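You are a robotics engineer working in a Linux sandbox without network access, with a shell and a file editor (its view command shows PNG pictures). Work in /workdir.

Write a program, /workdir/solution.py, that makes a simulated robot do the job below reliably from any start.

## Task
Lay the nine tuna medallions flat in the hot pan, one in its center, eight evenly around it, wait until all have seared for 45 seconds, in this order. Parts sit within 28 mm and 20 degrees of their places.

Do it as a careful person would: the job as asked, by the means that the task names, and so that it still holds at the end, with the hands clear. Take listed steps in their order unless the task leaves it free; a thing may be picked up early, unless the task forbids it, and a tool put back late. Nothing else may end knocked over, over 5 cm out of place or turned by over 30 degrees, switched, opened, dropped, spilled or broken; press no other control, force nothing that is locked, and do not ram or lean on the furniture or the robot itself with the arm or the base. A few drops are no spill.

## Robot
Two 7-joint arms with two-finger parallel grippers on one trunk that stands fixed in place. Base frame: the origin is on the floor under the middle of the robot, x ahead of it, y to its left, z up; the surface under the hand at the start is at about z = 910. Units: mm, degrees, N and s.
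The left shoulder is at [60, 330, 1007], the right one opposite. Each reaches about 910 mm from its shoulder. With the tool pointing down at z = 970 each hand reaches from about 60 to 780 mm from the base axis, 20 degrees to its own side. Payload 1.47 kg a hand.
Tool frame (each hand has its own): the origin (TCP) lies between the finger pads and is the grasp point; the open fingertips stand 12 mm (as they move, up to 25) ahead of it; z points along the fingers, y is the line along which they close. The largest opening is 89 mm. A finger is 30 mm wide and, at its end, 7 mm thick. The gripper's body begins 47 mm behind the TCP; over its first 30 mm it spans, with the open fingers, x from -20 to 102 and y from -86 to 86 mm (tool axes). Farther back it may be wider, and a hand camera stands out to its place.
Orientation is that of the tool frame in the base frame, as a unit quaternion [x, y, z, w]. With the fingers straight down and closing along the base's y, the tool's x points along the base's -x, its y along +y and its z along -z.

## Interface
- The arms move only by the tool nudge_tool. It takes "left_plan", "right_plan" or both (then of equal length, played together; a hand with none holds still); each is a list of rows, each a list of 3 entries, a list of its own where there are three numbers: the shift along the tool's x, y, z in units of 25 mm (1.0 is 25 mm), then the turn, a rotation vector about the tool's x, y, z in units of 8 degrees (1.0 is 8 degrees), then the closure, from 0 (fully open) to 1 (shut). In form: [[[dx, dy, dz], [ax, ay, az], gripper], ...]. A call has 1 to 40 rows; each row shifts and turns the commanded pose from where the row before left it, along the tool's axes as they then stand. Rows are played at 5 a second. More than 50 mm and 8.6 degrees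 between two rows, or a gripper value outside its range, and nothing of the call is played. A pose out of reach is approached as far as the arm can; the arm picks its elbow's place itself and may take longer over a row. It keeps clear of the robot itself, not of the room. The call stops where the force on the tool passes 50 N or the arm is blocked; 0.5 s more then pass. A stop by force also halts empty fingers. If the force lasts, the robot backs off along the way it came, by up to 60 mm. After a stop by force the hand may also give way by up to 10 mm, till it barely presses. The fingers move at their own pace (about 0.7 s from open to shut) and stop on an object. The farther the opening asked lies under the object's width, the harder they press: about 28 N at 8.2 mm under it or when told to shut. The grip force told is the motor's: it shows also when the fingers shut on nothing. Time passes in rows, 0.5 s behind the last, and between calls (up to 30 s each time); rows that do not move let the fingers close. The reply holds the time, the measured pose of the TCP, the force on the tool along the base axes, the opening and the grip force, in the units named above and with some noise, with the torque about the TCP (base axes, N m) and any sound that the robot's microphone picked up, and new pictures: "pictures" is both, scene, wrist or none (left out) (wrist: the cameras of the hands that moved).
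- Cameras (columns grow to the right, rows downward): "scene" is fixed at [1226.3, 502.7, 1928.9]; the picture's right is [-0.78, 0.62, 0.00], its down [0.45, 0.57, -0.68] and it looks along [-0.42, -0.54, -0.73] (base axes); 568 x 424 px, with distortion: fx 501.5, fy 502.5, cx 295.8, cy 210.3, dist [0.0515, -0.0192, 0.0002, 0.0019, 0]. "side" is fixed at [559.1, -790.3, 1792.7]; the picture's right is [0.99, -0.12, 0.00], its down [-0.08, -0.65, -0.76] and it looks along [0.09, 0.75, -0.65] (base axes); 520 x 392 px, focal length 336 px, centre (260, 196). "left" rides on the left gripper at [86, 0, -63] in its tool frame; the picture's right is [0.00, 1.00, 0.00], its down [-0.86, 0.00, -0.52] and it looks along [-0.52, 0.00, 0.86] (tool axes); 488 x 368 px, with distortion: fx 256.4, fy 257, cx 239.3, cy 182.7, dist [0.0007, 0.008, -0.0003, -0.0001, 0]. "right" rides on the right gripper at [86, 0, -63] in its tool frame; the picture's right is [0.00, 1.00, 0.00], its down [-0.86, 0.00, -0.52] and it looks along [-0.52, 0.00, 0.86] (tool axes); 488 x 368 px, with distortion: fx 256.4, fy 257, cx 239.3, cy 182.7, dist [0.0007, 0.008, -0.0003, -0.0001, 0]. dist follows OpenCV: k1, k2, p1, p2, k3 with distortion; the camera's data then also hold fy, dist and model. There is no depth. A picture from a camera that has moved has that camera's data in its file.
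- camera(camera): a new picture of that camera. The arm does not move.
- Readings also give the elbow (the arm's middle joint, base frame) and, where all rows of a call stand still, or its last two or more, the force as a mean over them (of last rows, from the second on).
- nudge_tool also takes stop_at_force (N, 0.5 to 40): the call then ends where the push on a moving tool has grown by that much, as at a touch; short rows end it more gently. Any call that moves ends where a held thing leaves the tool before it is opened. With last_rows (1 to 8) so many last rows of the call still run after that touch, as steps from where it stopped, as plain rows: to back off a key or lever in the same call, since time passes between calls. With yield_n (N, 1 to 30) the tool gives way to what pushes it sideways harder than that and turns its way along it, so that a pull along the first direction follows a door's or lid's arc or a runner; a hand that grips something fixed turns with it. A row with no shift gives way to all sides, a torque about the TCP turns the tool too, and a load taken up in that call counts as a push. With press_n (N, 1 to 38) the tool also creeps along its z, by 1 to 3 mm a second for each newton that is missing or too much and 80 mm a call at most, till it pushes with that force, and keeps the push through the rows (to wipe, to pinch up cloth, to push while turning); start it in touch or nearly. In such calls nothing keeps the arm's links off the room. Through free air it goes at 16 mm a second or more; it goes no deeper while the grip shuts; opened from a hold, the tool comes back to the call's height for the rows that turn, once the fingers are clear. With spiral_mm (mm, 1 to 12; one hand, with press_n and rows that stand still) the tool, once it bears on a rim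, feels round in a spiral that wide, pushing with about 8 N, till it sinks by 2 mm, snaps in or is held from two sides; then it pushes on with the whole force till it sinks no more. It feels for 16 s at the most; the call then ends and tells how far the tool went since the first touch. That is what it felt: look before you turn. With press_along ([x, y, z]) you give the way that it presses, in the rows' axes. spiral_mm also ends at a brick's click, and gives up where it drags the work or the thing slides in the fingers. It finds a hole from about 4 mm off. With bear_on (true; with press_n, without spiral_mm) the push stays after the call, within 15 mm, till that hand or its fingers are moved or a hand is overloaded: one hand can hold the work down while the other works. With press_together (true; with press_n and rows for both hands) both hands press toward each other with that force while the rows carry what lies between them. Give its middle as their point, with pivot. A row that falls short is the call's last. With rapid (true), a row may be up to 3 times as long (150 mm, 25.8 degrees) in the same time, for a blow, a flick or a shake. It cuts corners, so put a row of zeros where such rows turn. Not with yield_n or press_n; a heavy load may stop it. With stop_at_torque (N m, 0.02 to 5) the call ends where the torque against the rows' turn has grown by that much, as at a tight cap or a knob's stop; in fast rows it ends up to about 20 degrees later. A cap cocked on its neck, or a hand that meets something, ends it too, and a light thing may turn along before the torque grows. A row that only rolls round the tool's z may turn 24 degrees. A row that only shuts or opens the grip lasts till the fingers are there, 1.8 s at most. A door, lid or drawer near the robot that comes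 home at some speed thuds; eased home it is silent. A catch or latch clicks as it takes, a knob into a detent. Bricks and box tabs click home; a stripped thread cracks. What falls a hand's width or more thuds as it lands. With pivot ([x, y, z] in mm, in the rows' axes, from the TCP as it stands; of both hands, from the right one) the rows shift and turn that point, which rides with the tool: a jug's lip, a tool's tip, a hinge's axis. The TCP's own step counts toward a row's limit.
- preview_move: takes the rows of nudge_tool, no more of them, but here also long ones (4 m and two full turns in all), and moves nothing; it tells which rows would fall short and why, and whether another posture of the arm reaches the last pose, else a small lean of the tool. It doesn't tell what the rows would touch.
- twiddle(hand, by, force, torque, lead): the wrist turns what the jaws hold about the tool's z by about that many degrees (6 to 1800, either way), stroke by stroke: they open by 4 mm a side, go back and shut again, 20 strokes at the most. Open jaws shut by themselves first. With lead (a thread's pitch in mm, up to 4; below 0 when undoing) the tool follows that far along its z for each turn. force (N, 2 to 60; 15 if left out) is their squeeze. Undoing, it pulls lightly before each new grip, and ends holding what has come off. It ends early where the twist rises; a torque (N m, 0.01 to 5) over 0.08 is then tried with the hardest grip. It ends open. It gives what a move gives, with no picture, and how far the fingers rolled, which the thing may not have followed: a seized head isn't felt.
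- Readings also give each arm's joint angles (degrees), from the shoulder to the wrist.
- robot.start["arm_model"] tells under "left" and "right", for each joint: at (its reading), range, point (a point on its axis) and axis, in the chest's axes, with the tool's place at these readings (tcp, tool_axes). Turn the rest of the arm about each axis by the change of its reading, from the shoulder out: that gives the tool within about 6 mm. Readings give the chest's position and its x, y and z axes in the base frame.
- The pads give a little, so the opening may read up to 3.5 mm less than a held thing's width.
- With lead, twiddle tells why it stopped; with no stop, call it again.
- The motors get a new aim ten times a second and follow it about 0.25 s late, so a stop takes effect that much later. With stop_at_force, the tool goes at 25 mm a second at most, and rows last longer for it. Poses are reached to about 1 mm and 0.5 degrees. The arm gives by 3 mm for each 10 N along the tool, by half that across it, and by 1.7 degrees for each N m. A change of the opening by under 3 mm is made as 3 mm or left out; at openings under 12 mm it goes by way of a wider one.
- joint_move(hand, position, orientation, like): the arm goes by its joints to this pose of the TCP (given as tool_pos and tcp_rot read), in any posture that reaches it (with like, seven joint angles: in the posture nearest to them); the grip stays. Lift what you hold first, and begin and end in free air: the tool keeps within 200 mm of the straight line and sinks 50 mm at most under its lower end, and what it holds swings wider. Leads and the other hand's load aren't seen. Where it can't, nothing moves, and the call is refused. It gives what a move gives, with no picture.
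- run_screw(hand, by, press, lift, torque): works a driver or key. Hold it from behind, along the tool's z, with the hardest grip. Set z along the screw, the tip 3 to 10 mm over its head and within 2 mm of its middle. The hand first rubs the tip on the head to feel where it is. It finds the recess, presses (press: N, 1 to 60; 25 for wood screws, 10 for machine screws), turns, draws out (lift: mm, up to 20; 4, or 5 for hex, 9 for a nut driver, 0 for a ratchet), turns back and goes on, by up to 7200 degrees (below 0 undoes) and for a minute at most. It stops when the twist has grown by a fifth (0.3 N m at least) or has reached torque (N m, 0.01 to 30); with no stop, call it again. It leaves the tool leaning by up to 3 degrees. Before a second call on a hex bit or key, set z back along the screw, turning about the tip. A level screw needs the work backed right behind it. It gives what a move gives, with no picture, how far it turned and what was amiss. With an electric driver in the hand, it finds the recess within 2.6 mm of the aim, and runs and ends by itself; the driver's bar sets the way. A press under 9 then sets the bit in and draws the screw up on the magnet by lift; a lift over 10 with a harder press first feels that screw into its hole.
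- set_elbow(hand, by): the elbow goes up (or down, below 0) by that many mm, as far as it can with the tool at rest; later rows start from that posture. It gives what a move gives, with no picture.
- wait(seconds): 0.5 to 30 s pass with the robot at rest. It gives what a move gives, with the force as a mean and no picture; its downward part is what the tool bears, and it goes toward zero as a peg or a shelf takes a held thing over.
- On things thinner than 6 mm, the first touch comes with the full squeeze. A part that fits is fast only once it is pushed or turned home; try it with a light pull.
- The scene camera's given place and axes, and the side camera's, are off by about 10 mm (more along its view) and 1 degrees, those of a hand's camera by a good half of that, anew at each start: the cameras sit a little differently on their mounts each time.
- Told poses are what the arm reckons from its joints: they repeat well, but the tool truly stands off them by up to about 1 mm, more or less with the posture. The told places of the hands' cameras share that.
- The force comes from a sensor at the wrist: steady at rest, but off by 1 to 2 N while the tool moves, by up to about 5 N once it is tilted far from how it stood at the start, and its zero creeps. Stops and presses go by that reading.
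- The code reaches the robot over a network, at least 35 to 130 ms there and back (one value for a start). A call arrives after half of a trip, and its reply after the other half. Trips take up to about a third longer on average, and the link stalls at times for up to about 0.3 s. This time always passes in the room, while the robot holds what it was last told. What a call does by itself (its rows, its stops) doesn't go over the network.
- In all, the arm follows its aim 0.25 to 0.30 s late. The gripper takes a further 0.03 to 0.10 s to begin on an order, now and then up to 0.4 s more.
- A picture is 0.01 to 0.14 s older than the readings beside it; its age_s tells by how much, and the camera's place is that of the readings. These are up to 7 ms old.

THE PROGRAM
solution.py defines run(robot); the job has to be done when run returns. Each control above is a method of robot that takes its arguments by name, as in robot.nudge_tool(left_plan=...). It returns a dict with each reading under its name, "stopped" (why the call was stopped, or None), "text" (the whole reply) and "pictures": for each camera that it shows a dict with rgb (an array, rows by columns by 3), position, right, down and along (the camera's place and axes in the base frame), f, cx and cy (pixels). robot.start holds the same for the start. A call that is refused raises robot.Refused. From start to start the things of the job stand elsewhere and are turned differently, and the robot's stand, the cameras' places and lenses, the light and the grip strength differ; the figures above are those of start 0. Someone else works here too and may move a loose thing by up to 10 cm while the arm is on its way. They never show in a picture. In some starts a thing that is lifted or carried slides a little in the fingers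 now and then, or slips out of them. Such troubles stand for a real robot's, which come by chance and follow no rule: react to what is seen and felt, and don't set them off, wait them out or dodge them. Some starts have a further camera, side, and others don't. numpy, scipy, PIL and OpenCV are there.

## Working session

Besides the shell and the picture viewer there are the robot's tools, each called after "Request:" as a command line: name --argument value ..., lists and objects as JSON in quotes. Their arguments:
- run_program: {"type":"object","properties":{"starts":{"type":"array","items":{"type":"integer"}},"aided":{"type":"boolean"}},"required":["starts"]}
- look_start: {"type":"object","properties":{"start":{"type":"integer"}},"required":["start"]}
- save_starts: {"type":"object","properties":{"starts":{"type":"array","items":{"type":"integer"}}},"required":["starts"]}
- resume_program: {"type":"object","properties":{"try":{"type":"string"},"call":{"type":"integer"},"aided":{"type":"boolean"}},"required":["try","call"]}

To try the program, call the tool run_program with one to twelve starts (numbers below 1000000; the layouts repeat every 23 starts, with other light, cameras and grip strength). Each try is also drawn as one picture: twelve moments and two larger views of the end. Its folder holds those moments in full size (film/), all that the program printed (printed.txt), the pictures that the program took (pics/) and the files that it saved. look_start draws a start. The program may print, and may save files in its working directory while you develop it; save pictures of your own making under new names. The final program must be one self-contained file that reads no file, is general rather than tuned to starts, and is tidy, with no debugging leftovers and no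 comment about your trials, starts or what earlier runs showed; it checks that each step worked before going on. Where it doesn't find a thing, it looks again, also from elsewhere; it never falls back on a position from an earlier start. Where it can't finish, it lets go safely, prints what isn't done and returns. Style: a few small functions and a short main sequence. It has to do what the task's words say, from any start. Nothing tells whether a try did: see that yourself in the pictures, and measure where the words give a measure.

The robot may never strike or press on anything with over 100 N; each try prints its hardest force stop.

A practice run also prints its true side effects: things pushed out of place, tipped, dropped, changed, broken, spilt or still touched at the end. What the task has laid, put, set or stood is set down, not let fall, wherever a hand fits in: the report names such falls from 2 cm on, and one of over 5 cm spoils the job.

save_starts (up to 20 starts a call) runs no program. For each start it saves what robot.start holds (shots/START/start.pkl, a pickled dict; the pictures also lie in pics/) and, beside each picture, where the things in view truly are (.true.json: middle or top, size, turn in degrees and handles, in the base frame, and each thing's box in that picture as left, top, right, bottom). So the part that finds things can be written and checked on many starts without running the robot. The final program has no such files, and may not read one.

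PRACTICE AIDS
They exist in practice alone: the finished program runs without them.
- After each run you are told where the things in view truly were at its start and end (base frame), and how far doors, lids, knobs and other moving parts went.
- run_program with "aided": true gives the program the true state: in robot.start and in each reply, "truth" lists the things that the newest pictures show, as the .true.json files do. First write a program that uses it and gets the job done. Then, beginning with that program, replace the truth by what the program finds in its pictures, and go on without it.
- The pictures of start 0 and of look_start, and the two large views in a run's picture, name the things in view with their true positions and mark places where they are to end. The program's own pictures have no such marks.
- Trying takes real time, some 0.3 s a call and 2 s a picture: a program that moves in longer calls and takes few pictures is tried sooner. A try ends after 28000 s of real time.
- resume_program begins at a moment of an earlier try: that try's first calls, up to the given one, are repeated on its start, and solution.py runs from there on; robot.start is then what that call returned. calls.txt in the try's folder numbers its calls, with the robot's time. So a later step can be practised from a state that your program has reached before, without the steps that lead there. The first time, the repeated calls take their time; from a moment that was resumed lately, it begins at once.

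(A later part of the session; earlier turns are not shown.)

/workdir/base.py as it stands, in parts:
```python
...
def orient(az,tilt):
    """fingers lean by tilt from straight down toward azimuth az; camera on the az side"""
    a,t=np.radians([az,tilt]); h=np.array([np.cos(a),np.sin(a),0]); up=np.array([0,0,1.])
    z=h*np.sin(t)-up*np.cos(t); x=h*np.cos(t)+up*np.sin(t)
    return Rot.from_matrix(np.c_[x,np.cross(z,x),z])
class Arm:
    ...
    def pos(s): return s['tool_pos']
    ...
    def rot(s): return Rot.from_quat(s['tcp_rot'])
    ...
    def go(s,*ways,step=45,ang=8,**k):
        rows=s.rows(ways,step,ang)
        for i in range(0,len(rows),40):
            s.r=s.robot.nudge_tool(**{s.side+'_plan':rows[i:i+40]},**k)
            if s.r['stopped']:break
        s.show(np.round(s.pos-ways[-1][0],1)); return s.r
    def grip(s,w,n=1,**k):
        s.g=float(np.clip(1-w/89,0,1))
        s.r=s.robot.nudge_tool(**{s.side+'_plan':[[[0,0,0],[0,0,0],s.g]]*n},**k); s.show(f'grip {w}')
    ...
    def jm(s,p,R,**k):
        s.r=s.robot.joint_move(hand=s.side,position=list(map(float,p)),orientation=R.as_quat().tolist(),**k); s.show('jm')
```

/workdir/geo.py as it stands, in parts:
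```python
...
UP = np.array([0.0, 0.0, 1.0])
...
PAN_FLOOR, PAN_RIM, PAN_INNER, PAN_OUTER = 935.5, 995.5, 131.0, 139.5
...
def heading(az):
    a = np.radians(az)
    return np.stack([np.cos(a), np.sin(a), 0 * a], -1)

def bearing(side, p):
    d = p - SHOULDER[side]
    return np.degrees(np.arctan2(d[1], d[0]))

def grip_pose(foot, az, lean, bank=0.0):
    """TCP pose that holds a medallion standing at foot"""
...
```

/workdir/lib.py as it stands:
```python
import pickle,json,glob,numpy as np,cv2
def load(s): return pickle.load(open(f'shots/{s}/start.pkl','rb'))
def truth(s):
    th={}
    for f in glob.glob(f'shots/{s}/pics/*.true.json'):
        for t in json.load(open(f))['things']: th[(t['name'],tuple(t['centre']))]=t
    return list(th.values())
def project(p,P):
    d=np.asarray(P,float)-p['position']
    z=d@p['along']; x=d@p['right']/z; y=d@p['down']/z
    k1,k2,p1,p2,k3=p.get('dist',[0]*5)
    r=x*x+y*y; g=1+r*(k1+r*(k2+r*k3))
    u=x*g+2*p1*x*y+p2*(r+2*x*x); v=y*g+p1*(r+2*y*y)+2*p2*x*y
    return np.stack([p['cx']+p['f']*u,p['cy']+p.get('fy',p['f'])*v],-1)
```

Request:
run_program --starts '[0]' --aided true

```text
start 0: the program ran to its end; ended at 303 s after 141 calls; force stops 0; side effects: none; picture: runs/006_start0/film.png
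truly, at the start (base frame, mm): tuna medallion middle [463.0, -35.0, 925.0], turned 91.0 degrees; tuna medallion middle [462.0, 41.0, 925.0], turned 131.0 degrees; tuna medallion middle [462.0, 117.0, 925.0], turned 171.0 degrees; tuna medallion middle [391.0, -36.0, 925.0], turned -149.0 degrees; tuna medallion middle [390.0, 40.0, 925.0], turned -109.0 degrees; tuna medallion middle [390.0, 116.0, 925.0], turned -69.0 degrees; tuna medallion middle [319.0, -37.0, 925.0], turned -29.0 degrees; tuna medallion middle [318.0, 39.0, 925.0], turned 11.0 degrees; tuna medallion middle [318.0, 115.0, 925.0], turned 51.0 degrees; saute pan middle [942.0, 56.0, 993.0], turned 38.0 degrees; medallion tray middle [390.0, 40.0, 915.0], turned 91.0 degrees; turner middle [570.0, 0.0, 920.0], turned -84.0 degrees; tongs middle [610.0, -315.0, 925.0], turned 94.0 degrees
truly, at the end (base frame, mm): tuna medallion middle [961.0, -20.0, 947.0], turned 70.0 degrees; tuna medallion middle [1001.0, -34.0, 947.0], turned 86.0 degrees; tuna medallion middle [945.0, 56.0, 947.0], turned -180.0 degrees; tuna medallion middle [630.0, -66.0, 921.0], turned -156.0 degrees; tuna medallion middle [378.0, 28.0, 925.0], turned -105.0 degrees; tuna medallion middle [390.0, 116.0, 925.0], turned -69.0 degrees; tuna medallion middle [996.0, 32.0, 947.0], turned 46.0 degrees; tuna medallion middle [312.0, 19.0, 925.0], turned 15.0 degrees; tuna medallion middle [807.0, 43.0, 909.0], turned -1.0 degrees; saute pan middle [1030.0, 32.0, 993.0], turned 35.0 degrees; turner middle [570.0, 0.0, 920.0], turned -84.0 degrees; burner grate middle [859.0, 21.0, 920.0], turned 90.0 degrees; drip bowl middle [857.0, 21.0, 893.0], turned 90.0 degrees; tongs middle [610.0, -315.0, 925.0], turned 94.0 degrees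; timer dial middle [580.0, -574.0, 941.0], turned to 0.0 degrees (shut 0.0, open 240.0); medallion tray middle [390.0, 40.0, 915.0], turned 91.0 degrees
truly, parts that move: timer dial turns from 0 (shut) to 240 (open) degrees: 0 at the start, 0 to 0 on the way, 0 at the end; oven temperature dial turns from 0 (shut) to 260 (open) degrees: 0 at the start, 0 to 0 on the way, 0 at the end
eft', array([ 27.5, -10. ,   5. ,   0. ]), np.float64(-30.426792531967426), np.float64(14.151773664628536), np.float64(9.732724686548611), np.float64(4.809112362395787))
158.2 left [-1.   0.4  2.2] pos [ 321.3  140.  1032.1] F [-0.3 -0.4 -0.4] w 59.9 0.0 q [116 -98 -48 140 -52  96 -15] 
159.9 left [-0.2  0.1  0.2] pos [317.8 115.1 950.1] F [ 0.  -0.1 -0.7] w 59.9 0.0 q [110 -96 -63 149 -60  84 -19] 
161.4 left grip 39.8 pos [318.1 114.5 950.1] F [ 0.2 -0.5 -0.3] w 41.2 2.4 q [110 -96 -63 149 -60  84 -19] 
163.3 left [-325.    56.2   -2.2] pos [ 461.5  117.  1050.9] F [ 0.5 -0.2 -0.6] w 40.9 1.3 q [120 -80 -58 122 -60  83 -10] stopped in row 7 (left hand): the held thing left the tool; the commanded pose is now the measured one
   truth {'name': 'tuna medallion', 'centre': [857.0, 75.0, 947.0], 'size': [42.0, 41.0, 22.0], 'yaw': -177.0, 'tilt': 0, 'foot_top_z': [936.0, 958.0]}
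168.6 left [-1.5 -2.9 13. ] pos [ 806.5   45.2 1011.1] F [-8.6  1.3 11.4] w 41.6 3.1 q [ 33  57 -34  39  34  61 -22] 
169.9 left [-1.6 -4.2 39.3] pos [ 806.4   43.9 1012.4] F [-4.   1.3  2.6] w 30.4 0.1 q [ 34  56 -34  41  34  59 -22] stopped in row 1 (left hand): the held thing left the tool; the commanded pose is now the measured one
171.0 left grip 49 pos [ 807.1   44.1 1010.1] F [ 0.  -0.5 -0.6] w 48.8 0.0 q [ 33  57 -34  40  34  60 -22] 
172.2 left [-0.5  0.5 -1.4] pos [ 786.    61.3 1051.7] F [ 0.6 -0.4 -1. ] w 48.8 0.1 q [ 36  49 -36  48  31  61 -22] 
   truth {'name': 'tuna medallion', 'centre': [807.0, 43.0, 909.0], 'size': [42.0, 41.0, 22.0], 'yaw': -1.0, 'tilt': 124, 'foot_top_z': [878.0, 939.0]}
173.9 left [0.9 0.5 2.4] pos [ 708.7   61.4 1202.9] F [ 0.3 -0.5 -0.4] w 48.8 0.0 q [ 62  18 -47  84  24  36 -14] 
t: 302.6
left_tool_pos: [708.9, 61.7, 1201.6]
left_tcp_rot: [0.896, -0.179, 0.4, 0.08]
left_force: [-0.2, -0.3, -0.6]
left_mean force: [-0.21, -0.43, -0.5]
left_torque: [0.03, -0.07, 0.05]
left_gripper_width: 48.8
left_gripper_force: 0.1
left_joint angles: [61.7, 18.2, -47.4, 83.9, 23.8, 36.4, -14.0]
left_elbow: [152.9, 238.2, 1274.1]
right_tool_pos: [330.8, -329.7, 1150.4]
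right_tcp_rot: [0.985, 0.002, 0.173, 0.001]
right_force: [0.5, -0.3, 0.5]
right_mean force: [0.49, -0.41, 0.44]
right_torque: [0.05, 0.1, 0.01]
right_gripper_width: 49.1
right_gripper_force: 0.0
right_joint angles: [-95.5, 43.3, 145.3, 113.0, 140.8, -91.0, -130.3]
right_elbow: [74.2, -501.1, 1250.2]
chest position: [-0.1, -0.1, 1007.0]
chest axes: [[1.0, 0.0, 0.0], [0.0, 1.0, 0.0], [0.0, 0.0, 1.0]]
```

```bash
cd /workdir; sed -e 's/np.float64//g; s/; the commanded pose.*//; s/.name.: .tuna medallion., //; s/.size.: [^]]*], //; s/, .foot_top.*//; s/\(\.[0-9]\)[0-9]\+/\1/g; s/  */ /g; s/ (\(left\|right\) hand)//' runs/006_start0/printed.txt | head -84 | cut -c1-190
```

```text
4.3 left jm pos [ 355.3 163.3 1260.2] F [ 0.1 -0.4 -0.2] w 88.7 0.1 q [ 44 -15 -10 82 -3 113 32] 
7.0 left [ 0.7 1.2 -0.8] pos [ 708.5 62.1 1199.7] F [ 0.2 -0.6 -0.8] w 88.7 0.1 q [ 39 14 -20 85 8 34 -5] 
10.1 left [-0.8 -0.8 -0.4] pos [ 329.2 329.2 1149.6] F [-0.4 -0.5 -0.3] w 88.7 0.1 q [ 28 -58 -13 134 -17 84 19] 
14.3 right jm pos [ 365.7 -139.4 1233.1] F [ 0.1 -0.2 -0.1] w 88.7 0.1 q [ 47 -14 -12 86 -3 108 35] 
17.5 right [-0.5 0.6 1.2] pos [ 706.7 -67.5 1201.7] F [ 0. 0.2 -0.1] w 88.7 0.0 q [ 36 13 -16 86 6 34 -3] 
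21.2 right [ 2.1 -1.6 -2. ] pos [ 332.1 -331.6 1148. ] F [-0.2 0.2 0.1] w 88.7 0.1 q [ 28 -57 -13 134 -17 83 18] 
PLAN [864.8 -4.3 935.5] ((1.3), 'right', array([47.5, 0. , 0. , 0. ]), (22.0), (17.4), (24.3), (54.0))
23.9 right [-0.8 0.6 0.5] pos [ 435.4 -54. 1029.5] F [ 0.1 0.8 -0.7] w 59.9 0.0 q [ 44 -27 -11 154 -20 5 15] 
25.4 right [ 1.1 -0.6 0.9] pos [457.4 -40.5 949.9] F [ 0. 0.2 -0.1] w 59.9 0.1 q [ 19 -9 13 155 -18 -15 16] 
26.7 right grip 39.8 pos [457.3 -40.6 949.9] F [0.1 0.2 1. ] w 40.9 2.8 q [ 19 -9 13 155 -18 -15 16] 
30.2 right [-0. 1.5 0.7] pos [ 833.9 -15.3 1051.2] F [ 0.1 0.1 -0.1] w 40.9 1.7 q [ 38 51 -29 55 34 33 -16] stopped in row 12: the held thing left the tool
 truth {'centre': [842.0, -13.0, 1022.0], 'yaw': 74.0, 'tilt': 2
31.1 right [-17.4 -6.2 44.1] pos [ 839.7 -13.6 1039.6] F [-0.4 0.1 0. ] w 40.9 1.3 q [ 37 53 -29 53 35 32 -16] stopped in row 1: the held thing left the tool
34.8 right [-1. 1.1 2.1] pos [856.1 -6.3 972.6] F [0. 0.2 2.9] w 40.9 2.2 q [ 34 61 -26 49 35 28 -16] 
35.8 right grip 49 pos [856.9 -7.2 969.7] F [0. 0. 0.3] w 48.8 0.1 q [ 34 61 -25 48 35 28 -16] 
37.4 right [-0.7 0. 0.5] pos [ 833.2 -16.8 1051. ] F [0.3 0. 0.5] w 48.8 0.0 q [ 37 50 -28 56 32 32 -15] 
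 truth {'centre': [864.0, -4.0, 947.0], 'yaw': 74.0, 'tilt': 0
PLAN [942.8 -4.3 935.5] ((21.6), 'right', array([ 57.5, -10. , 5. , 35. ]), (10.2), (2.4), (20.7), (4.5))
40.6 right [-0.4 -0.5 0.2] pos [ 433.8 14.8 1027.5] F [ 0. 0. -0.1] w 59.6 0.1 q [ 25 -12 25 130 140 -5 -132] 
42.2 right [ 1.1 -0.8 0.2] pos [453.7 31.5 947.5] F [0.3 0. 0.2] w 59.6 0.1 q [ -18 0 61 129 175 7 -175] 
43.6 right grip 39.8 pos [454.4 31. 947.7] F [-0.2 -0.1 0.8] w 41.2 3.5 q [ -18 0 61 129 174 7 -175] 
48.0 right [-2.7 -4.6 0.4] pos [ 868.9 -24.8 1050.9] F [ 0. -0.2 0.1] w 41.2 3.4 q [-132 -71 110 47 76 33 -10] 
 truth {'centre': [882.0, -23.0, 1028.0], 'yaw': 96.0, 'tilt': 5
50.0 right [ 0.1 -0.6 0.3] pos [896.3 -16.3 995.8] F [-0.1 0. -0.1] w 41.2 3.2 q [-150 -82 114 18 64 32 7] 
51.8 right [0.2 0.4 0.4] pos [896.4 -15.3 970.9] F [ 0. -0.3 0.5] w 41.2 3.5 q [-148 -80 128 25 52 27 5] 
52.8 right grip 49 pos [896.3 -15.3 970.8] F [-0.2 0. 0.2] w 48.8 0.1 q [-148 -80 128 25 52 27 5] 
54.7 right [-1.1 0.2 -1.4] pos [890.2 -16.4 994.1] F [-0.4 0.2 0.3] w 48.8 0.1 q [-142 -76 126 34 52 26 1] 
56.1 right [ 0.1 -0.1 0.8] pos [857.3 -19.9 993.4] F [-0.2 0. 0.3] w 16.0 0.1 q [-129 -68 122 56 65 21 -14] 
57.7 right [ 0.1 -0.3 19.1] pos [857.3 -20.1 983.7] F [-0.1 0. 1. ] w 16.0 0.1 q [-129 -69 123 57 66 19 -15] stopped in row 5: the force on the tool changed by as much as was asked
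59.2 right [-31.7 -5.1 19.2] pos [865.8 -17.6 983.8] F [-0.9 -0.1 1.6] w 16.0 0.0 q [-131 -71 122 52 64 21 -12] stopped in row 4: the force on the tool changed by as much as was asked
60.2 right [-0.1 0.5 -0.8] pos [887.6 -13.8 988.8] F [-0.5 0.1 0.2] w 16.0 0.1 q [-140 -77 119 34 60 28 -1] 
61.6 right [ 1. -0.4 0.2] pos [ 872.6 -20.6 1050.7] F [0.3 0.1 0.2] w 16.0 0.1 q [-135 -69 118 43 60 31 -6] 
 truth {'centre': [917.0, -12.0, 947.0], 'yaw': 90.0, 'tilt': 0
PLAN [919.9 -59.5 935.5] ((7.6), 'right', array([ 57.5, 5. , -15. , 0. ]), (22.4), (9.7), (8.5), (6.4))
66.0 right [ 1.4 0.3 -0.3] pos [ 368.9 85.9 1027. ] F [ 0.3 -0.6 0.3] w 59.9 0.1 q [-121 9 175 125 175 -6 -176] 
68.0 right [ -8.4 -13.6 57.3] pos [ 374. 92.1 1004.6] F [0.2 0.1 0.1] w 59.9 0.1 q [-121 6 175 126 175 -2 -175] 
69.3 right grip 39.8 pos [ 374. 92.1 1004.6] F [0.2 0.2 0.2] w 40.0 0.0 q [-121 6 175 126 175 -2 -175] 
73.0 right [-107.5 30.9 -1.7] pos [ 774.2 -35.1 1051.4] F [-0.1 -0.2 0.3] w 40.0 0.0 q [ 14 62 60 28 109 -48 -172] 
 truth {'centre': [917.0, -12.0, 947.0], 'yaw': 90.0, 'tilt': 0
74.0 right [-129.6 21.1 53.9] pos [ 775.2 -35.3 1052. ] F [-0.1 0.3 0.1] w 40.0 0.1 q [ 14 62 60 28 109 -48 -172] 
75.2 right [-126.2 19.1 72. ] pos [ 778.6 -37.3 1045.1] F [0.1 0.4 0. ] w 40.0 0.0 q [ 10 64 72 32 96 -49 -168] 
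76.2 right grip 49 pos [ 779. -36.9 1045.2] F [0. 0.1 0.2] w 48.8 0.0 q [ 11 64 72 32 96 -49 -168] 
77.2 right [-106.2 29. 2.6] pos [ 775.5 -37. 1055.7] F [0.2 1.1 0.3] w 48.8 0.1 q [ 13 64 70 31 91 -52 -163] 
 truth {'centre': [917.0, -12.0, 947.0], 'yaw': 90.0, 'tilt': 0
PLAN [864.8 -82.3 935.5] ((5.5), 'right', array([ 40., 0., -15., 0.]), (17.1), (17.7), (10.7), (15.7))
80.4 right [ 0.5 0.5 -0.6] pos [ 370.7 18.4 1029.1] F [0. 0.3 0. ] w 59.9 0.0 q [ -36 36 116 124 111 -52 -118] 
81.9 right [-0.6 0.3 0.2] pos [386.3 36.8 949.9] F [0.3 0.5 0.6] w 59.9 0.0 q [ -30 30 101 131 100 -38 -105] 
83.2 right grip 39.8 pos [386.2 36.5 949.8] F [ 0.4 -0.4 0.5] w 41.2 2.8 q [ -30 30 101 131 100 -38 -105] 
85.1 right [-402.5 87.1 -4.4] pos [ 431.2 4.9 1051. ] F [ 0.4 -0.2 0. ] w 40.0 0.0 q [ -31 39 108 112 111 -58 -127] stopped in row 5: the held thing left the tool
 truth {'centre': [877.0, 0.0, 947.0], 'yaw': 74.0, 'tilt': 0
88.2 right [-159.1 28.7 18.8] pos [ 698.5 -46.2 1019.2] F [0. 0. 0.2] w 40.0 0.0 q [ 15 64 74 29 97 -71 -166] 
89.1 right [-158.3 28.5 43. ] pos [ 699.3 -46.4 1018.4] F [-0.1 0.1 0.1] w 40.0 0.1 q [ 16 64 74 28 97 -71 -166] 
90.1 right grip 49 pos [ 699.4 -46.5 1018.5] F [0.1 0.1 0.2] w 48.8 0.0 q [ 16 64 74 28 97 -71 -166] 
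91.5 right [-137. 34.5 -33.2] pos [ 696.7 -47.7 1022.2] F [-0.1 0. 0.5] w 48.8 0.1 q [ 15 64 77 32 92 -72 -161] 
 truth {'centre': [877.0, 0.0, 947.0], 'yaw': 74.0, 'tilt': 0
PLAN [809.6 -59.5 935.5] ((2.1), 'right', array([27.5, 10. , -5. , 0. ]), (29.8), (17.0), (9.5), (5.3))
94.5 right [-0.1 -1.1 -1.2] pos [ 372.2 -53.7 1028.7] F [0.2 0.1 0.3] w 59.9 0.0 q [ -36 45 117 120 118 -70 -124] 
96.0 right [ 0.3 0.6 -0.5] pos [391.3 -35.4 949.4] F [ 0.1 -0.1 0.3] w 59.9 0.0 q [ -31 44 104 126 110 -59 -118] 
97.5 right grip 39.8 pos [391.4 -35.6 949.6] F [ 0.6 -0.1 0.6] w 41.2 3.3 q [ -31 44 104 126 110 -59 -118] 
100.5 right [-160.3 6.1 -1.8] pos [ 626.1 -63.1 1051.3] F [ 0.3 0.1 -0.2] w 41.2 4.0 q [ 14 62 87 24 100 -87 -176] 
 truth {'centre': [877.0, 0.0, 947.0], 'yaw': 74.0, 'tilt': 0
101.4 right [-181.1 -6.9 52. ] pos [ 627. -63.7 1050.1] F [0.4 0. 0.2] w 41.2 3.5 q [ 14 62 87 24 100 -87 -176] 
102.4 right [-178.4 -7.2 74.3] pos [ 629.7 -64. 1047.4] F [ 0.3 -0.1 0. ] w 41.2 3.4 q [ 14 62 87 24 99 -87 -176] 
103.5 right grip 49 pos [ 629.7 -64. 1047.4] F [0.3 0.1 0.1] w 49.1 0.1 q [ 14 62 87 24 99 -87 -176] 
104.3 right [-158.6 4.5 -1.5] pos [ 627.8 -64.7 1051.6] F [0.1 0.1 0.6] w 49.1 0.0 q [ 15 62 87 23 98 -88 -175] 
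 truth {'centre': [877.0, 0.0, 947.0], 'yaw': 74.0, 'tilt': 0
PLAN [786.8 -4.3 935.5] ((2.1), 'right', array([ 27.5, -10. , 5. , 0. ]), (14.1), (17.5), (9.8), (4.9))
107.5 right [ 0.2 0.6 -0.7] pos [ 303.9 19.1 1029.2] F [ 0.7 -0.6 0.5] w 59.9 0.1 q [ -19 48 116 118 115 -72 -122] 
109.0 right [-0.2 0.5 0.7] pos [317.8 39.5 950.6] F [0.6 0. 0.1] w 59.9 0.1 q [ -15 48 104 124 107 -62 -117] 
110.2 right grip 39.8 pos [317.3 39.8 950.3] F [ 0.4 -0.1 0.4] w 41.2 2.2 q [ -15 48 104 124 107 -62 -117] 
112.0 right [-395.9 27.6 -3.4] pos [ 367.4 14.1 1049.7] F [ 0.4 -0.2 0.3] w 40.0 0.0 q [ -18 49 111 106 114 -76 -129] stopped in row 5: the held thing left the tool
 truth {'centre': [877.0, 0.0, 947.0], 'yaw': 74.0, 'tilt': 0
114.9 right [-177.9 8. 20.9] pos [ 609.6 0.6 1019. ] F [ 0.4 -0.2 -0.1] w 40.0 0.1 q [ 17 64 86 30 100 -83 -160] 
115.7 right [-176.5 8.8 45. ] pos [ 611. 1.4 1018.1] F [ 0.3 -0.1 0.1] w 40.0 0.0 q [ 18 64 86 28 100 -83 -161] 
116.7 right grip 49 pos [ 611.7 0.6 1018.2] F [0.4 0. 0.3] w 48.8 0.1 q [ 18 64 86 28 100 -83 -161] 
117.8 right [-157. 12.1 -20.2] pos [ 606.3 -1.4 1032.9] F [-0.4 0.1 0.6] w 49.1 0.1 q [ 23 63 85 23 96 -86 -150] 
 truth {'centre': [877.0, 0.0, 947.0], 'yaw': 74.0, 'tilt': 0
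PLAN [919.9 50.8 935.5] ((9.3), 'left', array([57.5, -5. , 15. , 0. ]), (-22.9), (7.0), (8.3), (6.7))
122.2 right [0.9 0. 0.9] pos [ 330.9 -330. 1150.9] F [ 0.2 -0.2 0.3] w 49.1 0.1 q [ -96 43 145 113 141 -91 -130] 
125.6 left [-0. -0.8 -0.4] pos [ 325.4 -0.5 1026.9] F [0.3 0.4 0.1] w 59.9 0.0 q [104 -61 -66 152 -9 27 -55] 
127.2 left [-0.2 0.4 -0.3] pos [321. -23.9 947. ] F [-0.2 -0.4 -0.4] w 59.9 0.1 q [114 -57 -81 156 -11 12 -63] 
128.4 left grip 39.8 pos [321.1 -23.9 947. ] F [ 0.1 -0.3 -0.2] w 41.2 3.2 q [114 -57 -81 156 -11 12 -63] 
132.5 left [1.4 2.2 3.6] pos [ 883.1 59.9 1056.7] F [ 0. 0.2 -0.7] w 41.2 2.9 q [ 175 -66 -120 47 -85 34 22] 
 truth {'centre': [897.0, 57.0, 1035.0], 'yaw': 47.0, 'tilt': 14
```

```bash
cd /workdir; cat base.py geo.py - > solution.py <<'E'
def near(r,p):
    m=[t for t in r['truth'] if t['name']=='tuna medallion']
    return min(m,key=lambda t:np.linalg.norm(np.array(t['centre'])-p))
def run(robot):
    np.set_printoptions(suppress=True,precision=1)
    Arm.show=lambda s,m='':None
    meds=[np.array(t['centre'])-11*UP for t in robot.start['truth'] if t['name']=='tuna medallion']
    a=Arm(robot,'right')
    a.jm(a.pos,orient(60,0),like=[50,-10,-15,85,0,105,30])
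    b=Arm(robot,'left'); b.go(([300,380,1200],None)); a.r=b.r
    for i,(k,lean,deep,w) in enumerate([(4,47,6.5,38.8),(1,47,6.5,38.8),(7,47,6.5,39.8),(4,55,6.5,39.8),(3,30,0,38.8),(0,47,0,38.8),(5,30,0,39.8),(4,20,6.5,38.8)]):
        m=np.array(near(robot.camera(camera='scene'),meds[k])['centre'])-11*UP
        az=bearing('right',m)+60 if k not in (1,7) else 150
        p,R=grip_pose(m-deep*UP,float(az),float(lean)); hov=p+90*UP
        a.g=1-56/89
        a.go((hov,R),(p+14*UP,R)); a.go((p,R),step=3,stop_at_force=3); dz=a.pos[2]-p[2]; q=a['joint angles']; a.grip(w,2); p=a.pos
        rel=R.inv().apply(m+11*UP-p)
        print(i,'lean',lean,'deep',round(deep-dz,1),'w',w,a['gripper_width'],a['gripper_force'],q.round())
        Q=orient(20,lean); far=np.array([800,-40,1060])
        for ways in ([(hov,R),(far,Q)],[(hov,R)]):
            for _ in range(3):
                r=a.go(*ways); t=near(robot.camera(camera='right'),a.pos)
                print('    ',r['t'],a.pos,'slid',np.array(t['centre'])-a.pos-a.rot.apply(rel),t['tilt'],a['gripper_width'],a['gripper_force'],a['joint angles'].round(),(r['stopped'] or '')[:18])
                if not r['stopped']:break
                ways=ways[-1:]
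        a.go((p+20*UP,R)); a.go((p,R),step=4,stop_at_force=3); a.grip(52); a.go((hov,R))
E
```

```text
(no output)
```

Request:
run_program --starts '[0,2]' --aided true

```text
start 0: the program ran to its end; ended at 151 s after 98 calls; force stops 0; side effects: none; picture: runs/007_start0/film.png
truly, at the start (base frame, mm): tuna medallion middle [463.0, -35.0, 925.0], turned 91.0 degrees; tuna medallion middle [462.0, 41.0, 925.0], turned 131.0 degrees; tuna medallion middle [462.0, 117.0, 925.0], turned 171.0 degrees; tuna medallion middle [391.0, -36.0, 925.0], turned -149.0 degrees; tuna medallion middle [390.0, 40.0, 925.0], turned -109.0 degrees; tuna medallion middle [390.0, 116.0, 925.0], turned -69.0 degrees; tuna medallion middle [319.0, -37.0, 925.0], turned -29.0 degrees; tuna medallion middle [318.0, 39.0, 925.0], turned 11.0 degrees; tuna medallion middle [318.0, 115.0, 925.0], turned 51.0 degrees; saute pan middle [942.0, 56.0, 993.0], turned 38.0 degrees; medallion tray middle [390.0, 40.0, 915.0], turned 91.0 degrees; turner middle [570.0, 0.0, 920.0], turned -84.0 degrees; tongs middle [610.0, -315.0, 925.0], turned 94.0 degrees
truly, at the end (base frame, mm): tuna medallion middle [462.0, -34.0, 925.0], turned 91.0 degrees; tuna medallion middle [462.0, 40.0, 925.0], turned 129.0 degrees; tuna medallion middle [462.0, 117.0, 925.0], turned 171.0 degrees; tuna medallion middle [392.0, -35.0, 925.0], turned -150.0 degrees; tuna medallion middle [390.0, 39.0, 925.0], turned -105.0 degrees; tuna medallion middle [389.0, 117.0, 925.0], turned -67.0 degrees; tuna medallion middle [319.0, -37.0, 925.0], turned -29.0 degrees; tuna medallion middle [319.0, 40.0, 925.0], turned 14.0 degrees; tuna medallion middle [318.0, 115.0, 925.0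], turned 51.0 degrees; saute pan middle [942.0, 56.0, 993.0], turned 38.0 degrees; medallion tray middle [390.0, 40.0, 915.0], turned 91.0 degrees; turner middle [570.0, 0.0, 920.0], turned -84.0 degrees; tongs middle [610.0, -315.0, 925.0], turned 94.0 degrees
0 lean 47 deep 6.4 w 38.8 41.2 4.5 [127. -52. -88. 134. -12.  34. -66.]
     15.4 [ 800.1  -38.5 1059.3] slid [ 0.4 -0.4  0.4] 0 41.2 4.4 [ 175.  -43. -140.   71.  -46.   31.   26.] 
     19.1 [ 394.3   33.9 1033.7] slid [ 0.2 -0.5  0. ] 0 41.2 4.7 [128. -66. -75. 125. -31.  50. -44.] 
1 lean 47 deep 6.2 w 38.8 40.9 4.4 [161. -77. -89.  77. -31.  93. -88.]
     34.6 [ 799.8  -38.6 1059.8] slid [-0.4  0.2 -0.1] 1 40.9 5.0 [ 173.  -44. -136.   70.  -51.   33.   28.] 
     38.9 [ 468.3   37.6 1033.1] slid [-0.6  0.1 -0.4] 1 40.3 4.4 [166. -71. -85.  67. -26. 102. -85.] 
2 lean 47 deep 6.6 w 39.8 41.2 4.2 [145. -76. -84. 114. -30.  75. -76.]
     54.3 [ 800.2  -42.3 1059.4] slid [-0.5 -1.1 -0.8] 0 41.2 4.3 [ 173.  -44. -136.   71.  -51.   32.   29.] 
     59.2 [ 325.    35.4 1031.4] slid [ 1.2  0.1 -0.8] 0 41.2 4.4 [147. -72. -76. 108. -24.  82. -72.] 
3 lean 55 deep 6.8 w 39.8 41.2 3.1 [126. -75. -88. 134. -36.  37. -53.]
     73.9 [ 800.2  -40.5 1059. ] slid [-0.7 -0.7  0.2] 0 41.2 4.2 [ 175.  -40. -146.   78.  -54.   17.   37.] 
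     77.8 [ 393.7   29.8 1032.2] slid [-0.1 -0.4  0. ] 1 41.2 3.5 [127. -76. -76. 128. -36.  47. -44.] 
4 lean 30 deep -0.5 w 38.8 40.9 4.0 [118. -62. -76. 135. -44.  54. -35.]
     93.6 [ 799.7  -40.9 1058.6] slid [ 0.4 -0.5 -0.1] 0 40.9 3.9 [ 30.  56. -29.  33.  26.  65.  -5.] 
     96.7 [ 390.7  -37.3 1042.1] slid [ 0.8  0.3 -0.6] 0 40.9 3.5 [ 50. -16. -19. 127.  27.  61. -82.] 
5 lean 47 deep 1.1 w 38.8 40.9 5.6 [  47.    2.  -28.  128.   60.   57. -116.]
     109.5 [ 799.4  -42.  1058.1] slid [-0.5 -0.9 -0.2] 0 40.9 4.9 [ 51.  44. -45.  71.  48.  31. -23.] 
     112.3 [ 464.   -43.7 1039.6] slid [-0.  -0.9 -0.7] 0 40.9 4.8 [  44.   -6.  -25.  122.   50.   62. -102.] 
6 lean 30 deep 0.8 w 39.8 40.9 3.3 [ 60.  11. -16. 112.  39.  53. -92.]
     125.8 [ 798.8  -40.5 1060.5] slid [ 0.8  0.8 -0.1] 0 40.9 3.1 [ 31.  58. -34.  30.  31.  67.  -6.] 
     129.0 [ 390.7  115.8 1038.1] slid [-1.2  0.6  0.3] 1 40.9 2.9 [ 56.   6. -14. 104.  33.  63. -85.] 
7 lean 20 deep 7.2 w 38.8 40.9 5.2 [ 58.   1. -17. 123.  25.  50. -82.]
     142.9 [ 750.3  -29.9 1057.2] slid [ 0.5 -0.6 -0.7] 0 40.9 4.9 [ 28.  57. -25.  23.  26.  81. -12.] 
     145.8 [ 389.5   38.6 1032. ] slid [-0.2  0.1 -0.5] 0 40.9 4.9 [ 46.  -4.  -5. 114.  20.  63. -76.]

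start 2: the program ran to its end; ended at 146 s after 100 calls; force stops 0; side effects: none; picture: runs/007_start2/film.png
truly, at the start (base frame, mm): tuna medallion middle [442.0, -108.0, 925.0], turned 83.0 degrees; tuna medallion middle [452.0, -33.0, 925.0], turned 123.0 degrees; tuna medallion middle [461.0, 42.0, 925.0], turned 163.0 degrees; tuna medallion middle [371.0, -99.0, 925.0], turned -157.0 degrees; tuna medallion middle [380.0, -24.0, 925.0], turned -117.0 degrees; tuna medallion middle [390.0, 51.0, 925.0], turned -77.0 degrees; tuna medallion middle [299.0, -90.0, 925.0], turned -37.0 degrees; tuna medallion middle [309.0, -15.0, 925.0], turned 3.0 degrees; tuna medallion middle [319.0, 61.0, 925.0], turned 43.0 degrees; saute pan middle [942.0, 56.0, 993.0], turned 38.0 degrees; medallion tray middle [380.0, -24.0, 915.0], turned 83.0 degrees; turner middle [570.0, 0.0, 920.0], turned -84.0 degrees; tongs middle [610.0, -315.0, 925.0], turned 94.0 degrees
truly, at the end (base frame, mm): tuna medallion middle [442.0, -108.0, 925.0], turned 87.0 degrees; tuna medallion middle [452.0, -33.0, 925.0], turned 123.0 degrees; tuna medallion middle [461.0, 43.0, 925.0], turned 164.0 degrees; tuna medallion middle [370.0, -100.0, 925.0], turned -158.0 degrees; tuna medallion middle [382.0, -25.0, 925.0], turned -125.0 degrees; tuna medallion middle [390.0, 52.0, 925.0], turned -72.0 degrees; tuna medallion middle [299.0, -90.0, 925.0], turned -37.0 degrees; tuna medallion middle [467.0, 0.0, 935.0], turned -66.0 degrees; tuna medallion middle [319.0, 61.0, 925.0], turned 43.0 degrees; saute pan middle [942.0, 56.0, 993.0], turned 38.0 degrees; medallion tray middle [380.0, -24.0, 915.0], turned 83.0 degrees; turner middle [570.0, 0.0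, 920.0], turned -84.0 degrees; tongs middle [610.0, -315.0, 925.0], turned 94.0 degrees
0 lean 47 deep 5.8 w 38.8 40.5 6.2 [110. -58. -81. 143. -22.  35. -60.]
     14.3 [ 799.   -39.5 1058.2] slid [ 0.4 -1.   0.2] 1 40.5 6.6 [ 175.  -42. -140.   71.  -46.   31.   26.] 
     17.2 [ 383.6  -32.9 1029.8] slid [-0.2 -0.3 -0.5] 0 40.5 6.5 [112. -69. -70. 136. -31.  50. -44.] 
1 lean 47 deep 7.0 w 38.8 40.0 4.9 [148. -78. -86.  89. -31.  95. -89.]
     32.2 [ 800.   -38.8 1062.1] slid [0.2 0.5 0.1] 0 40.0 4.8 [ 172.  -45. -134.   70.  -53.   34.   29.] 
     36.4 [ 458.8  -37.3 1032.4] slid [ 0.1 -0.2 -0.2] 0 40.0 5.7 [151. -72. -81.  80. -25. 102. -86.] 
2 lean 47 deep 6.1 w 39.8 41.3 3.4 [134. -78. -82. 122. -29.  78. -78.]
     48.7 [ 524.3  -28.6 1044.8] slid [-57.4  20.5 -91.6] 43 39.2 0.1 [126. -65. -80. 112. -31.  52. -46.] stopped in row 10 
     51.5 [ 799.7  -39.2 1061.2] slid [-340.4   37.2 -107.9] 43 39.2 0.0 [ 172.  -44. -135.   70.  -51.   33.   28.] 
     55.6 [ 317.   -17.8 1030.8] slid [ 70.4 -11.9 -87.5] 0 39.2 0.0 [136. -75. -72. 115. -23.  84. -73.] 
3 lean 55 deep 6.8 w 39.8 40.8 3.6 [110. -76. -86. 144. -37.  38. -53.]
     69.1 [ 799.7  -37.6 1063.2] slid [-0.5  1.4 -1.6] 0 40.8 3.4 [ 175.  -40. -145.   77.  -54.   18.   36.] 
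     72.0 [ 383.5  -34.7 1028.5] slid [ 0.2  0.5 -0.9] 0 40.8 2.8 [113. -81. -72. 138. -38.  50. -42.] 
4 lean 30 deep 0.6 w 38.8 40.5 4.5 [102. -68. -69. 145. -45.  57. -33.]
     87.2 [ 800.8  -40.6 1061.5] slid [-0.6  0.1 -0.1] 0 40.5 4.0 [ 29.  56. -26.  30.  23.  66.  -4.] 
     90.3 [ 369.6  -98.  1041.7] slid [ 0.1  0.6 -0.3] 1 40.5 4.3 [ 44. -28. -19. 136.  22.  62. -79.] 
5 lean 47 deep 0.8 w 38.8 40.5 6.4 [  50.  -11.  -38.  140.   53.   52. -113.]
     104.4 [ 799.9  -40.9 1059.6] slid [-0.5 -0.7 -0.6] 0 40.5 6.0 [ 50.  44. -43.  71.  45.  31. -22.] 
     107.7 [ 442.  -114.6 1039.4] slid [-0.  -0.4 -0.4] 1 40.0 5.5 [ 48. -20. -34. 133.  42.  58. -97.] 
6 lean 30 deep 1.2 w 39.8 40.8 3.1 [ 56.   2. -16. 123.  38.  51. -93.]
     121.2 [ 798.6  -41.1 1059. ] slid [1.2 1.  0.8] 1 40.8 3.1 [ 32.  56. -33.  33.  29.  65.  -6.] 
     124.5 [ 389.3   49.5 1041.7] slid [-0.2  1.2  0.1] 1 40.5 1.9 [ 54.  -4. -16. 115.  31.  62. -85.] 
7 lean 20 deep 7.2 w 38.8 40.5 4.8 [ 49.  -8. -13. 134.  22.  49. -81.]
     137.8 [ 753.   -39.4 1057. ] slid [ 0.2 -0.8  0.2] 0 40.5 4.6 [ 26.  57. -19.  23.  20.  81. -10.] 
     140.7 [ 381.6  -25.4 1031.9] slid [0.4 0.5 0.3] 1 40.5 4.6 [ 44. -14.  -8. 124.  18.  63. -75.]
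```

```bash
cd /workdir; cat > showlog.py <<'E'
import pickle,sys,cv2,numpy as np
L=pickle.load(open(sys.argv[1]+'/log.pkl','rb'))
if len(sys.argv)==2: print([(i,l['tag']) for i,l in enumerate(L)]); sys.exit()
ims=[]
for i in map(int,sys.argv[2:]):
    im=cv2.resize(L[i]['pic']['rgb'],(488,368))[...,::-1].copy(); cv2.putText(im,f"{i} {L[i]['tag']}",(5,15),0,.5,(0,255,255),1); ims.append(im)
while len(ims)%3: ims.append(0*ims[0])
cv2.imwrite('v/a.png',np.vstack([np.hstack(ims[i:i+3]) for i in range(0,len(ims),3)]))
E
python showlog.py runs/006_start0 4 5 6 7 11 16 32 41 49
```

```text
(no output)
```

View /workdir/v/a.png

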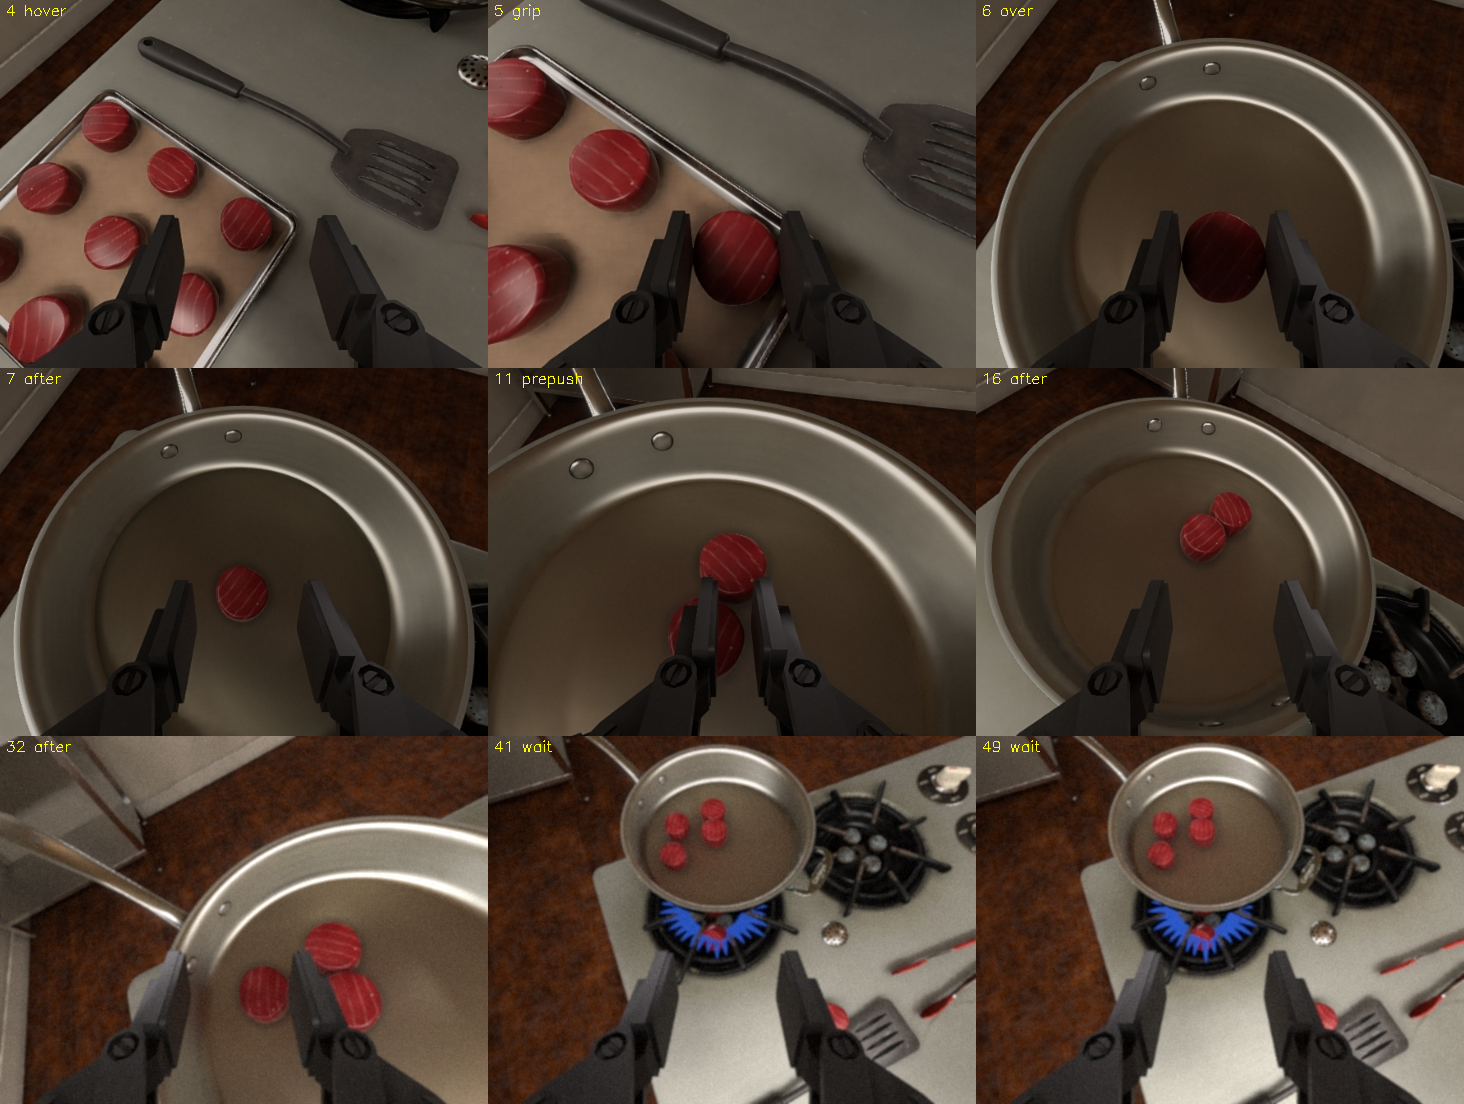

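```bash
cd /workdir; cat > vis.py <<'E'
import cv2, numpy as np
from scipy.signal import fftconvolve
from geo import *
COUNTER=910.; TRAY_FLOOR=914.
def project(pic, points):
    d = np.asarray(points, float) - pic["position"]
    depth = np.maximum(d @ pic["along"], 1.0)
    x, y = np.clip(d @ pic["right"] / depth, -1.5, 1.5), np.clip(d @ pic["down"] / depth, -1.5, 1.5)
    k1, k2, p1, p2, k3 = pic.get("dist", np.zeros(5))
    r = x * x + y * y
    gain = 1 + r * (k1 + r * (k2 + r * k3))
    u = x * gain + 2 * p1 * x * y + p2 * (r + 2 * x * x)
    v = y * gain + 2 * p2 * x * y + p1 * (r + 2 * y * y)
    return np.stack([pic["cx"] + pic["f"] * u, pic["cy"] + pic.get("fy", pic["f"]) * v], -1)

def level_grid(centre, span, step):
    s = np.arange(-span, span + step / 2, step)
    x, y = np.meshgrid(s, s, indexing="ij")
    return centre + np.stack([x, y, 0 * x], -1)

def sample(pic, image, points):
    uv = project(pic, points).astype(np.float32)
    return cv2.remap(image.astype(np.float32), uv, None, cv2.INTER_LINEAR, borderValue=0)

def redness(pic):
    r, g, b = np.log(cv2.GaussianBlur(pic["rgb"].astype(np.float32), (0, 0), 0.8) + 10).transpose(2, 0, 1)
    return np.minimum(r - 2 * g + b, r - g)

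def rim_score(pic, grid, step):
    grey = sample(pic, np.log(cv2.GaussianBlur(pic["rgb"].mean(2), (0, 0), 0.8) + 15), grid)
    seen = cv2.erode(sample(pic, np.ones(pic["rgb"].shape[:2]), grid), np.ones((7, 7))) > 0.99
    gx, gy = np.gradient(cv2.GaussianBlur(grey, (0, 0), 0.8))
    edge = seen * (gx + 1j * gy) ** 2 / (gx * gx + gy * gy + 0.03 ** 2)
    k = level_grid(np.zeros(3), step * round(150 / step), step)
    ring = np.exp(-0.5 * ((np.linalg.norm(k, axis=-1) - PAN_OUTER) / step) ** 2)
    kernel = ring * np.exp(-2j * np.arctan2(k[..., 1], k[..., 0])) / ring.sum()
    return fftconvolve(edge, kernel, "same").real

def peaks(score, grid, least, apart):
    score = score.copy()
    while score.max() > least:
        at = np.unravel_index(score.argmax(), score.shape)
        yield grid[at], score[at]
        score[np.linalg.norm(grid - grid[at], axis=-1) < apart] = 0
E
cat > t2.py <<'E'
from vis import *
import lib,pickle,itertools
np.set_printoptions(suppress=True,precision=1)
for s in range(40):
    d=lib.load(s); t=[t for t in lib.truth(s) if t['name']=='saute pan'][0]
    pan=np.r_[t['centre'][:2],PAN_RIM]-98*heading(t['yaw'])
    out=''
    for c in ('scene','side'):
        grid=level_grid(np.array([600,0,PAN_RIM]),900,3.)
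        pk=list(itertools.islice(peaks(rim_score(d['pictures'][c],grid,3.),grid,.05,100),2))
        out+=f" | {(pk[0][0]-pan)[:2].round()} {pk[0][1]:.2f} {pk[1][1]:.2f}"
    print(s,out)
L=pickle.load(open('runs/006_start0/log.pkl','rb'))
for i,l in enumerate(L[:30]):
    if l['tag'] in('pan','over','after'):
        grid=level_grid(np.array([865,-5,PAN_RIM]),260,1.)
        pk=list(itertools.islice(peaks(rim_score(l['pic'],grid,1.),grid,.02,8),2)); print(i,l['side'],l['tag'],pk[0][0][:2],round(pk[0][1],2),round(pk[1][1],2))
ims=[]
pics=[L[i]['pic'] for i in (4,6,32)]+[lib.load(s)['pictures'][c] for s,c in [(0,'left'),(34,'scene'),(11,'right')]]
for p in pics:
    im=p['rgb'].copy(); r=redness(p)
    for th,col in((.2,(0,255,255)),(.35,(0,255,0))):
        cv2.drawContours(im,cv2.findContours((r>th).astype(np.uint8),cv2.RETR_LIST,cv2.CHAIN_APPROX_NONE)[0],-1,col,1)
    ims.append(cv2.resize(im,(488,368))[...,::-1])
cv2.imwrite('v/a.png',np.vstack([np.hstack(ims[:3]),np.hstack(ims[3:])]))
E
time python t2.py
```

```text
0  | [-1. 13.] 0.86 0.60 | [-7.  4.] 0.77 0.34
1  | [-4. 30.] 0.83 0.59 | [14. 15.] 0.74 0.30
2  | [38. 19.] 0.64 0.45 | [-1. -8.] 0.83 0.36
3  | [2. 6.] 0.81 0.59 | [ 14. -12.] 0.78 0.52
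4  | [ 5. -8.] 0.87 0.66 | [-10.   7.] 0.69 0.55
5  | [14. 10.] 0.81 0.57 | [  2. -11.] 0.69 0.31
6  | [-7.  3.] 0.83 0.58 | [11.  6.] 0.83 0.38
7  | [ -1. -38.] 0.81 0.33 | [17.  1.] 0.86 0.60
8  | [16.  2.] 0.85 0.43 | [-2.  2.] 0.78 0.33
9  | [8. 7.] 0.75 0.34 | [14.  4.] 0.79 0.57
10  | [ 20. -32.] 0.73 0.44 | [ -1. -20.] 0.73 0.56
11  | [-17.  14.] 0.75 0.39 | [4. 8.] 0.71 0.32
12  | [23. 13.] 0.85 0.55 | [14.  4.] 0.79 0.59
13  | [ 5. -3.] 0.82 0.59 | [20. -6.] 0.81 0.37
14  | [ 29. -15.] 0.80 0.60 | [14. -6.] 0.78 0.66
15  | [-7.  7.] 0.84 0.35 | [  8. -14.] 0.77 0.64
16  | [26. -7.] 0.76 0.48 | [  2. -22.] 0.76 0.67
17  | [35. -7.] 0.86 0.59 | [-10. -13.] 0.76 0.60
18  | [-13.   9.] 0.79 0.39 | [17. 12.] 0.81 0.51
19  | [34. -4.] 0.68 0.38 | [ 13. -10.] 0.81 0.33
20  | [ 17. -39.] 0.80 0.68 | [8. 0.] 0.86 0.60
21  | [-10. -32.] 0.69 0.67 | [-13. -11.] 0.83 0.58
22  | [-25. -10.] 0.81 0.48 | [ 11. -10.] 0.87 0.45
23  | [  26. -656.] 0.70 0.69 | [8. 4.] 0.78 0.45
24  | [-22. -12.] 0.82 0.43 | [ 8. -9.] 0.82 0.37
25  | [ 8. 10.] 0.85 0.31 | [-4. 13.] 0.78 0.60
26  | [ 5. 24.] 0.86 0.46 | [ -4. -12.] 0.76 0.37
27  | [17. -2.] 0.83 0.39 | [ 8. 16.] 0.77 0.34
28  | [ 32. -23.] 0.88 0.73 | [  2. -11.] 0.86 0.48
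29  | [-13.   9.] 0.81 0.50 | [-4. -6.] 0.72 0.56
30  | [-31.  -5.] 0.79 0.34 | [5. 1.] 0.73 0.56
31  | [-14. -10.] 0.72 0.37 | [1. 5.] 0.86 0.36
32  | [2. 1.] 0.86 0.41 | [-4. 22.] 0.80 0.35
33  | [-4. -5.] 0.81 0.45 | [  2. -23.] 0.64 0.46
34  | [16.  8.] 0.82 0.36 | [-14. -10.] 0.83 0.35
35  | [17.  1.] 0.80 0.50 | [14. 16.] 0.75 0.65
36  | [23.  3.] 0.78 0.35 | [8. 9.] 0.85 0.49
37  | [-7. -6.] 0.86 0.59 | [5. 0.] 0.80 0.43
38  | [-4.  1.] 0.88 0.62 | [-4.  4.] 0.84 0.52
39  | [8. 2.] 0.82 0.52 | [-4. -7.] 0.81 0.57
1 left pan [870.  -9.] 0.68 0.5
3 right pan [870.  -8.] 0.8 0.51
6 right over [870.  -6.] 0.56 0.49
7 right after [871.  -7.] 0.56 0.51
10 right over [871. -10.] 0.41 0.4
12 right after [871.  -8.] 0.4 0.39
15 right over [872.  -5.] 0.67 0.51
16 right after [873.  -7.] 0.65 0.48
19 right over [777.  32.] 0.06 0.06
20 right after [870.  -6.] 0.31 0.22
23 right over [865.  -6.] 0.16 0.14
24 right after [865.  -7.] 0.17 0.15Traceback (most recent call last):
  File "/workdir/t2.py", line 17, in <module>
    pk=list(itertools.islice(peaks(rim_score(l['pic'],grid,1.),grid,.02,8),2)); print(i,l['side'],l['tag'],pk[0][0][:2],round(pk[0][1],2),round(pk[1][1],2))
                                                                                                           ~~^^^
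IndexError: list index out of range

real	0m7.389s
user	0m5.954s
sys	0m1.580s
```

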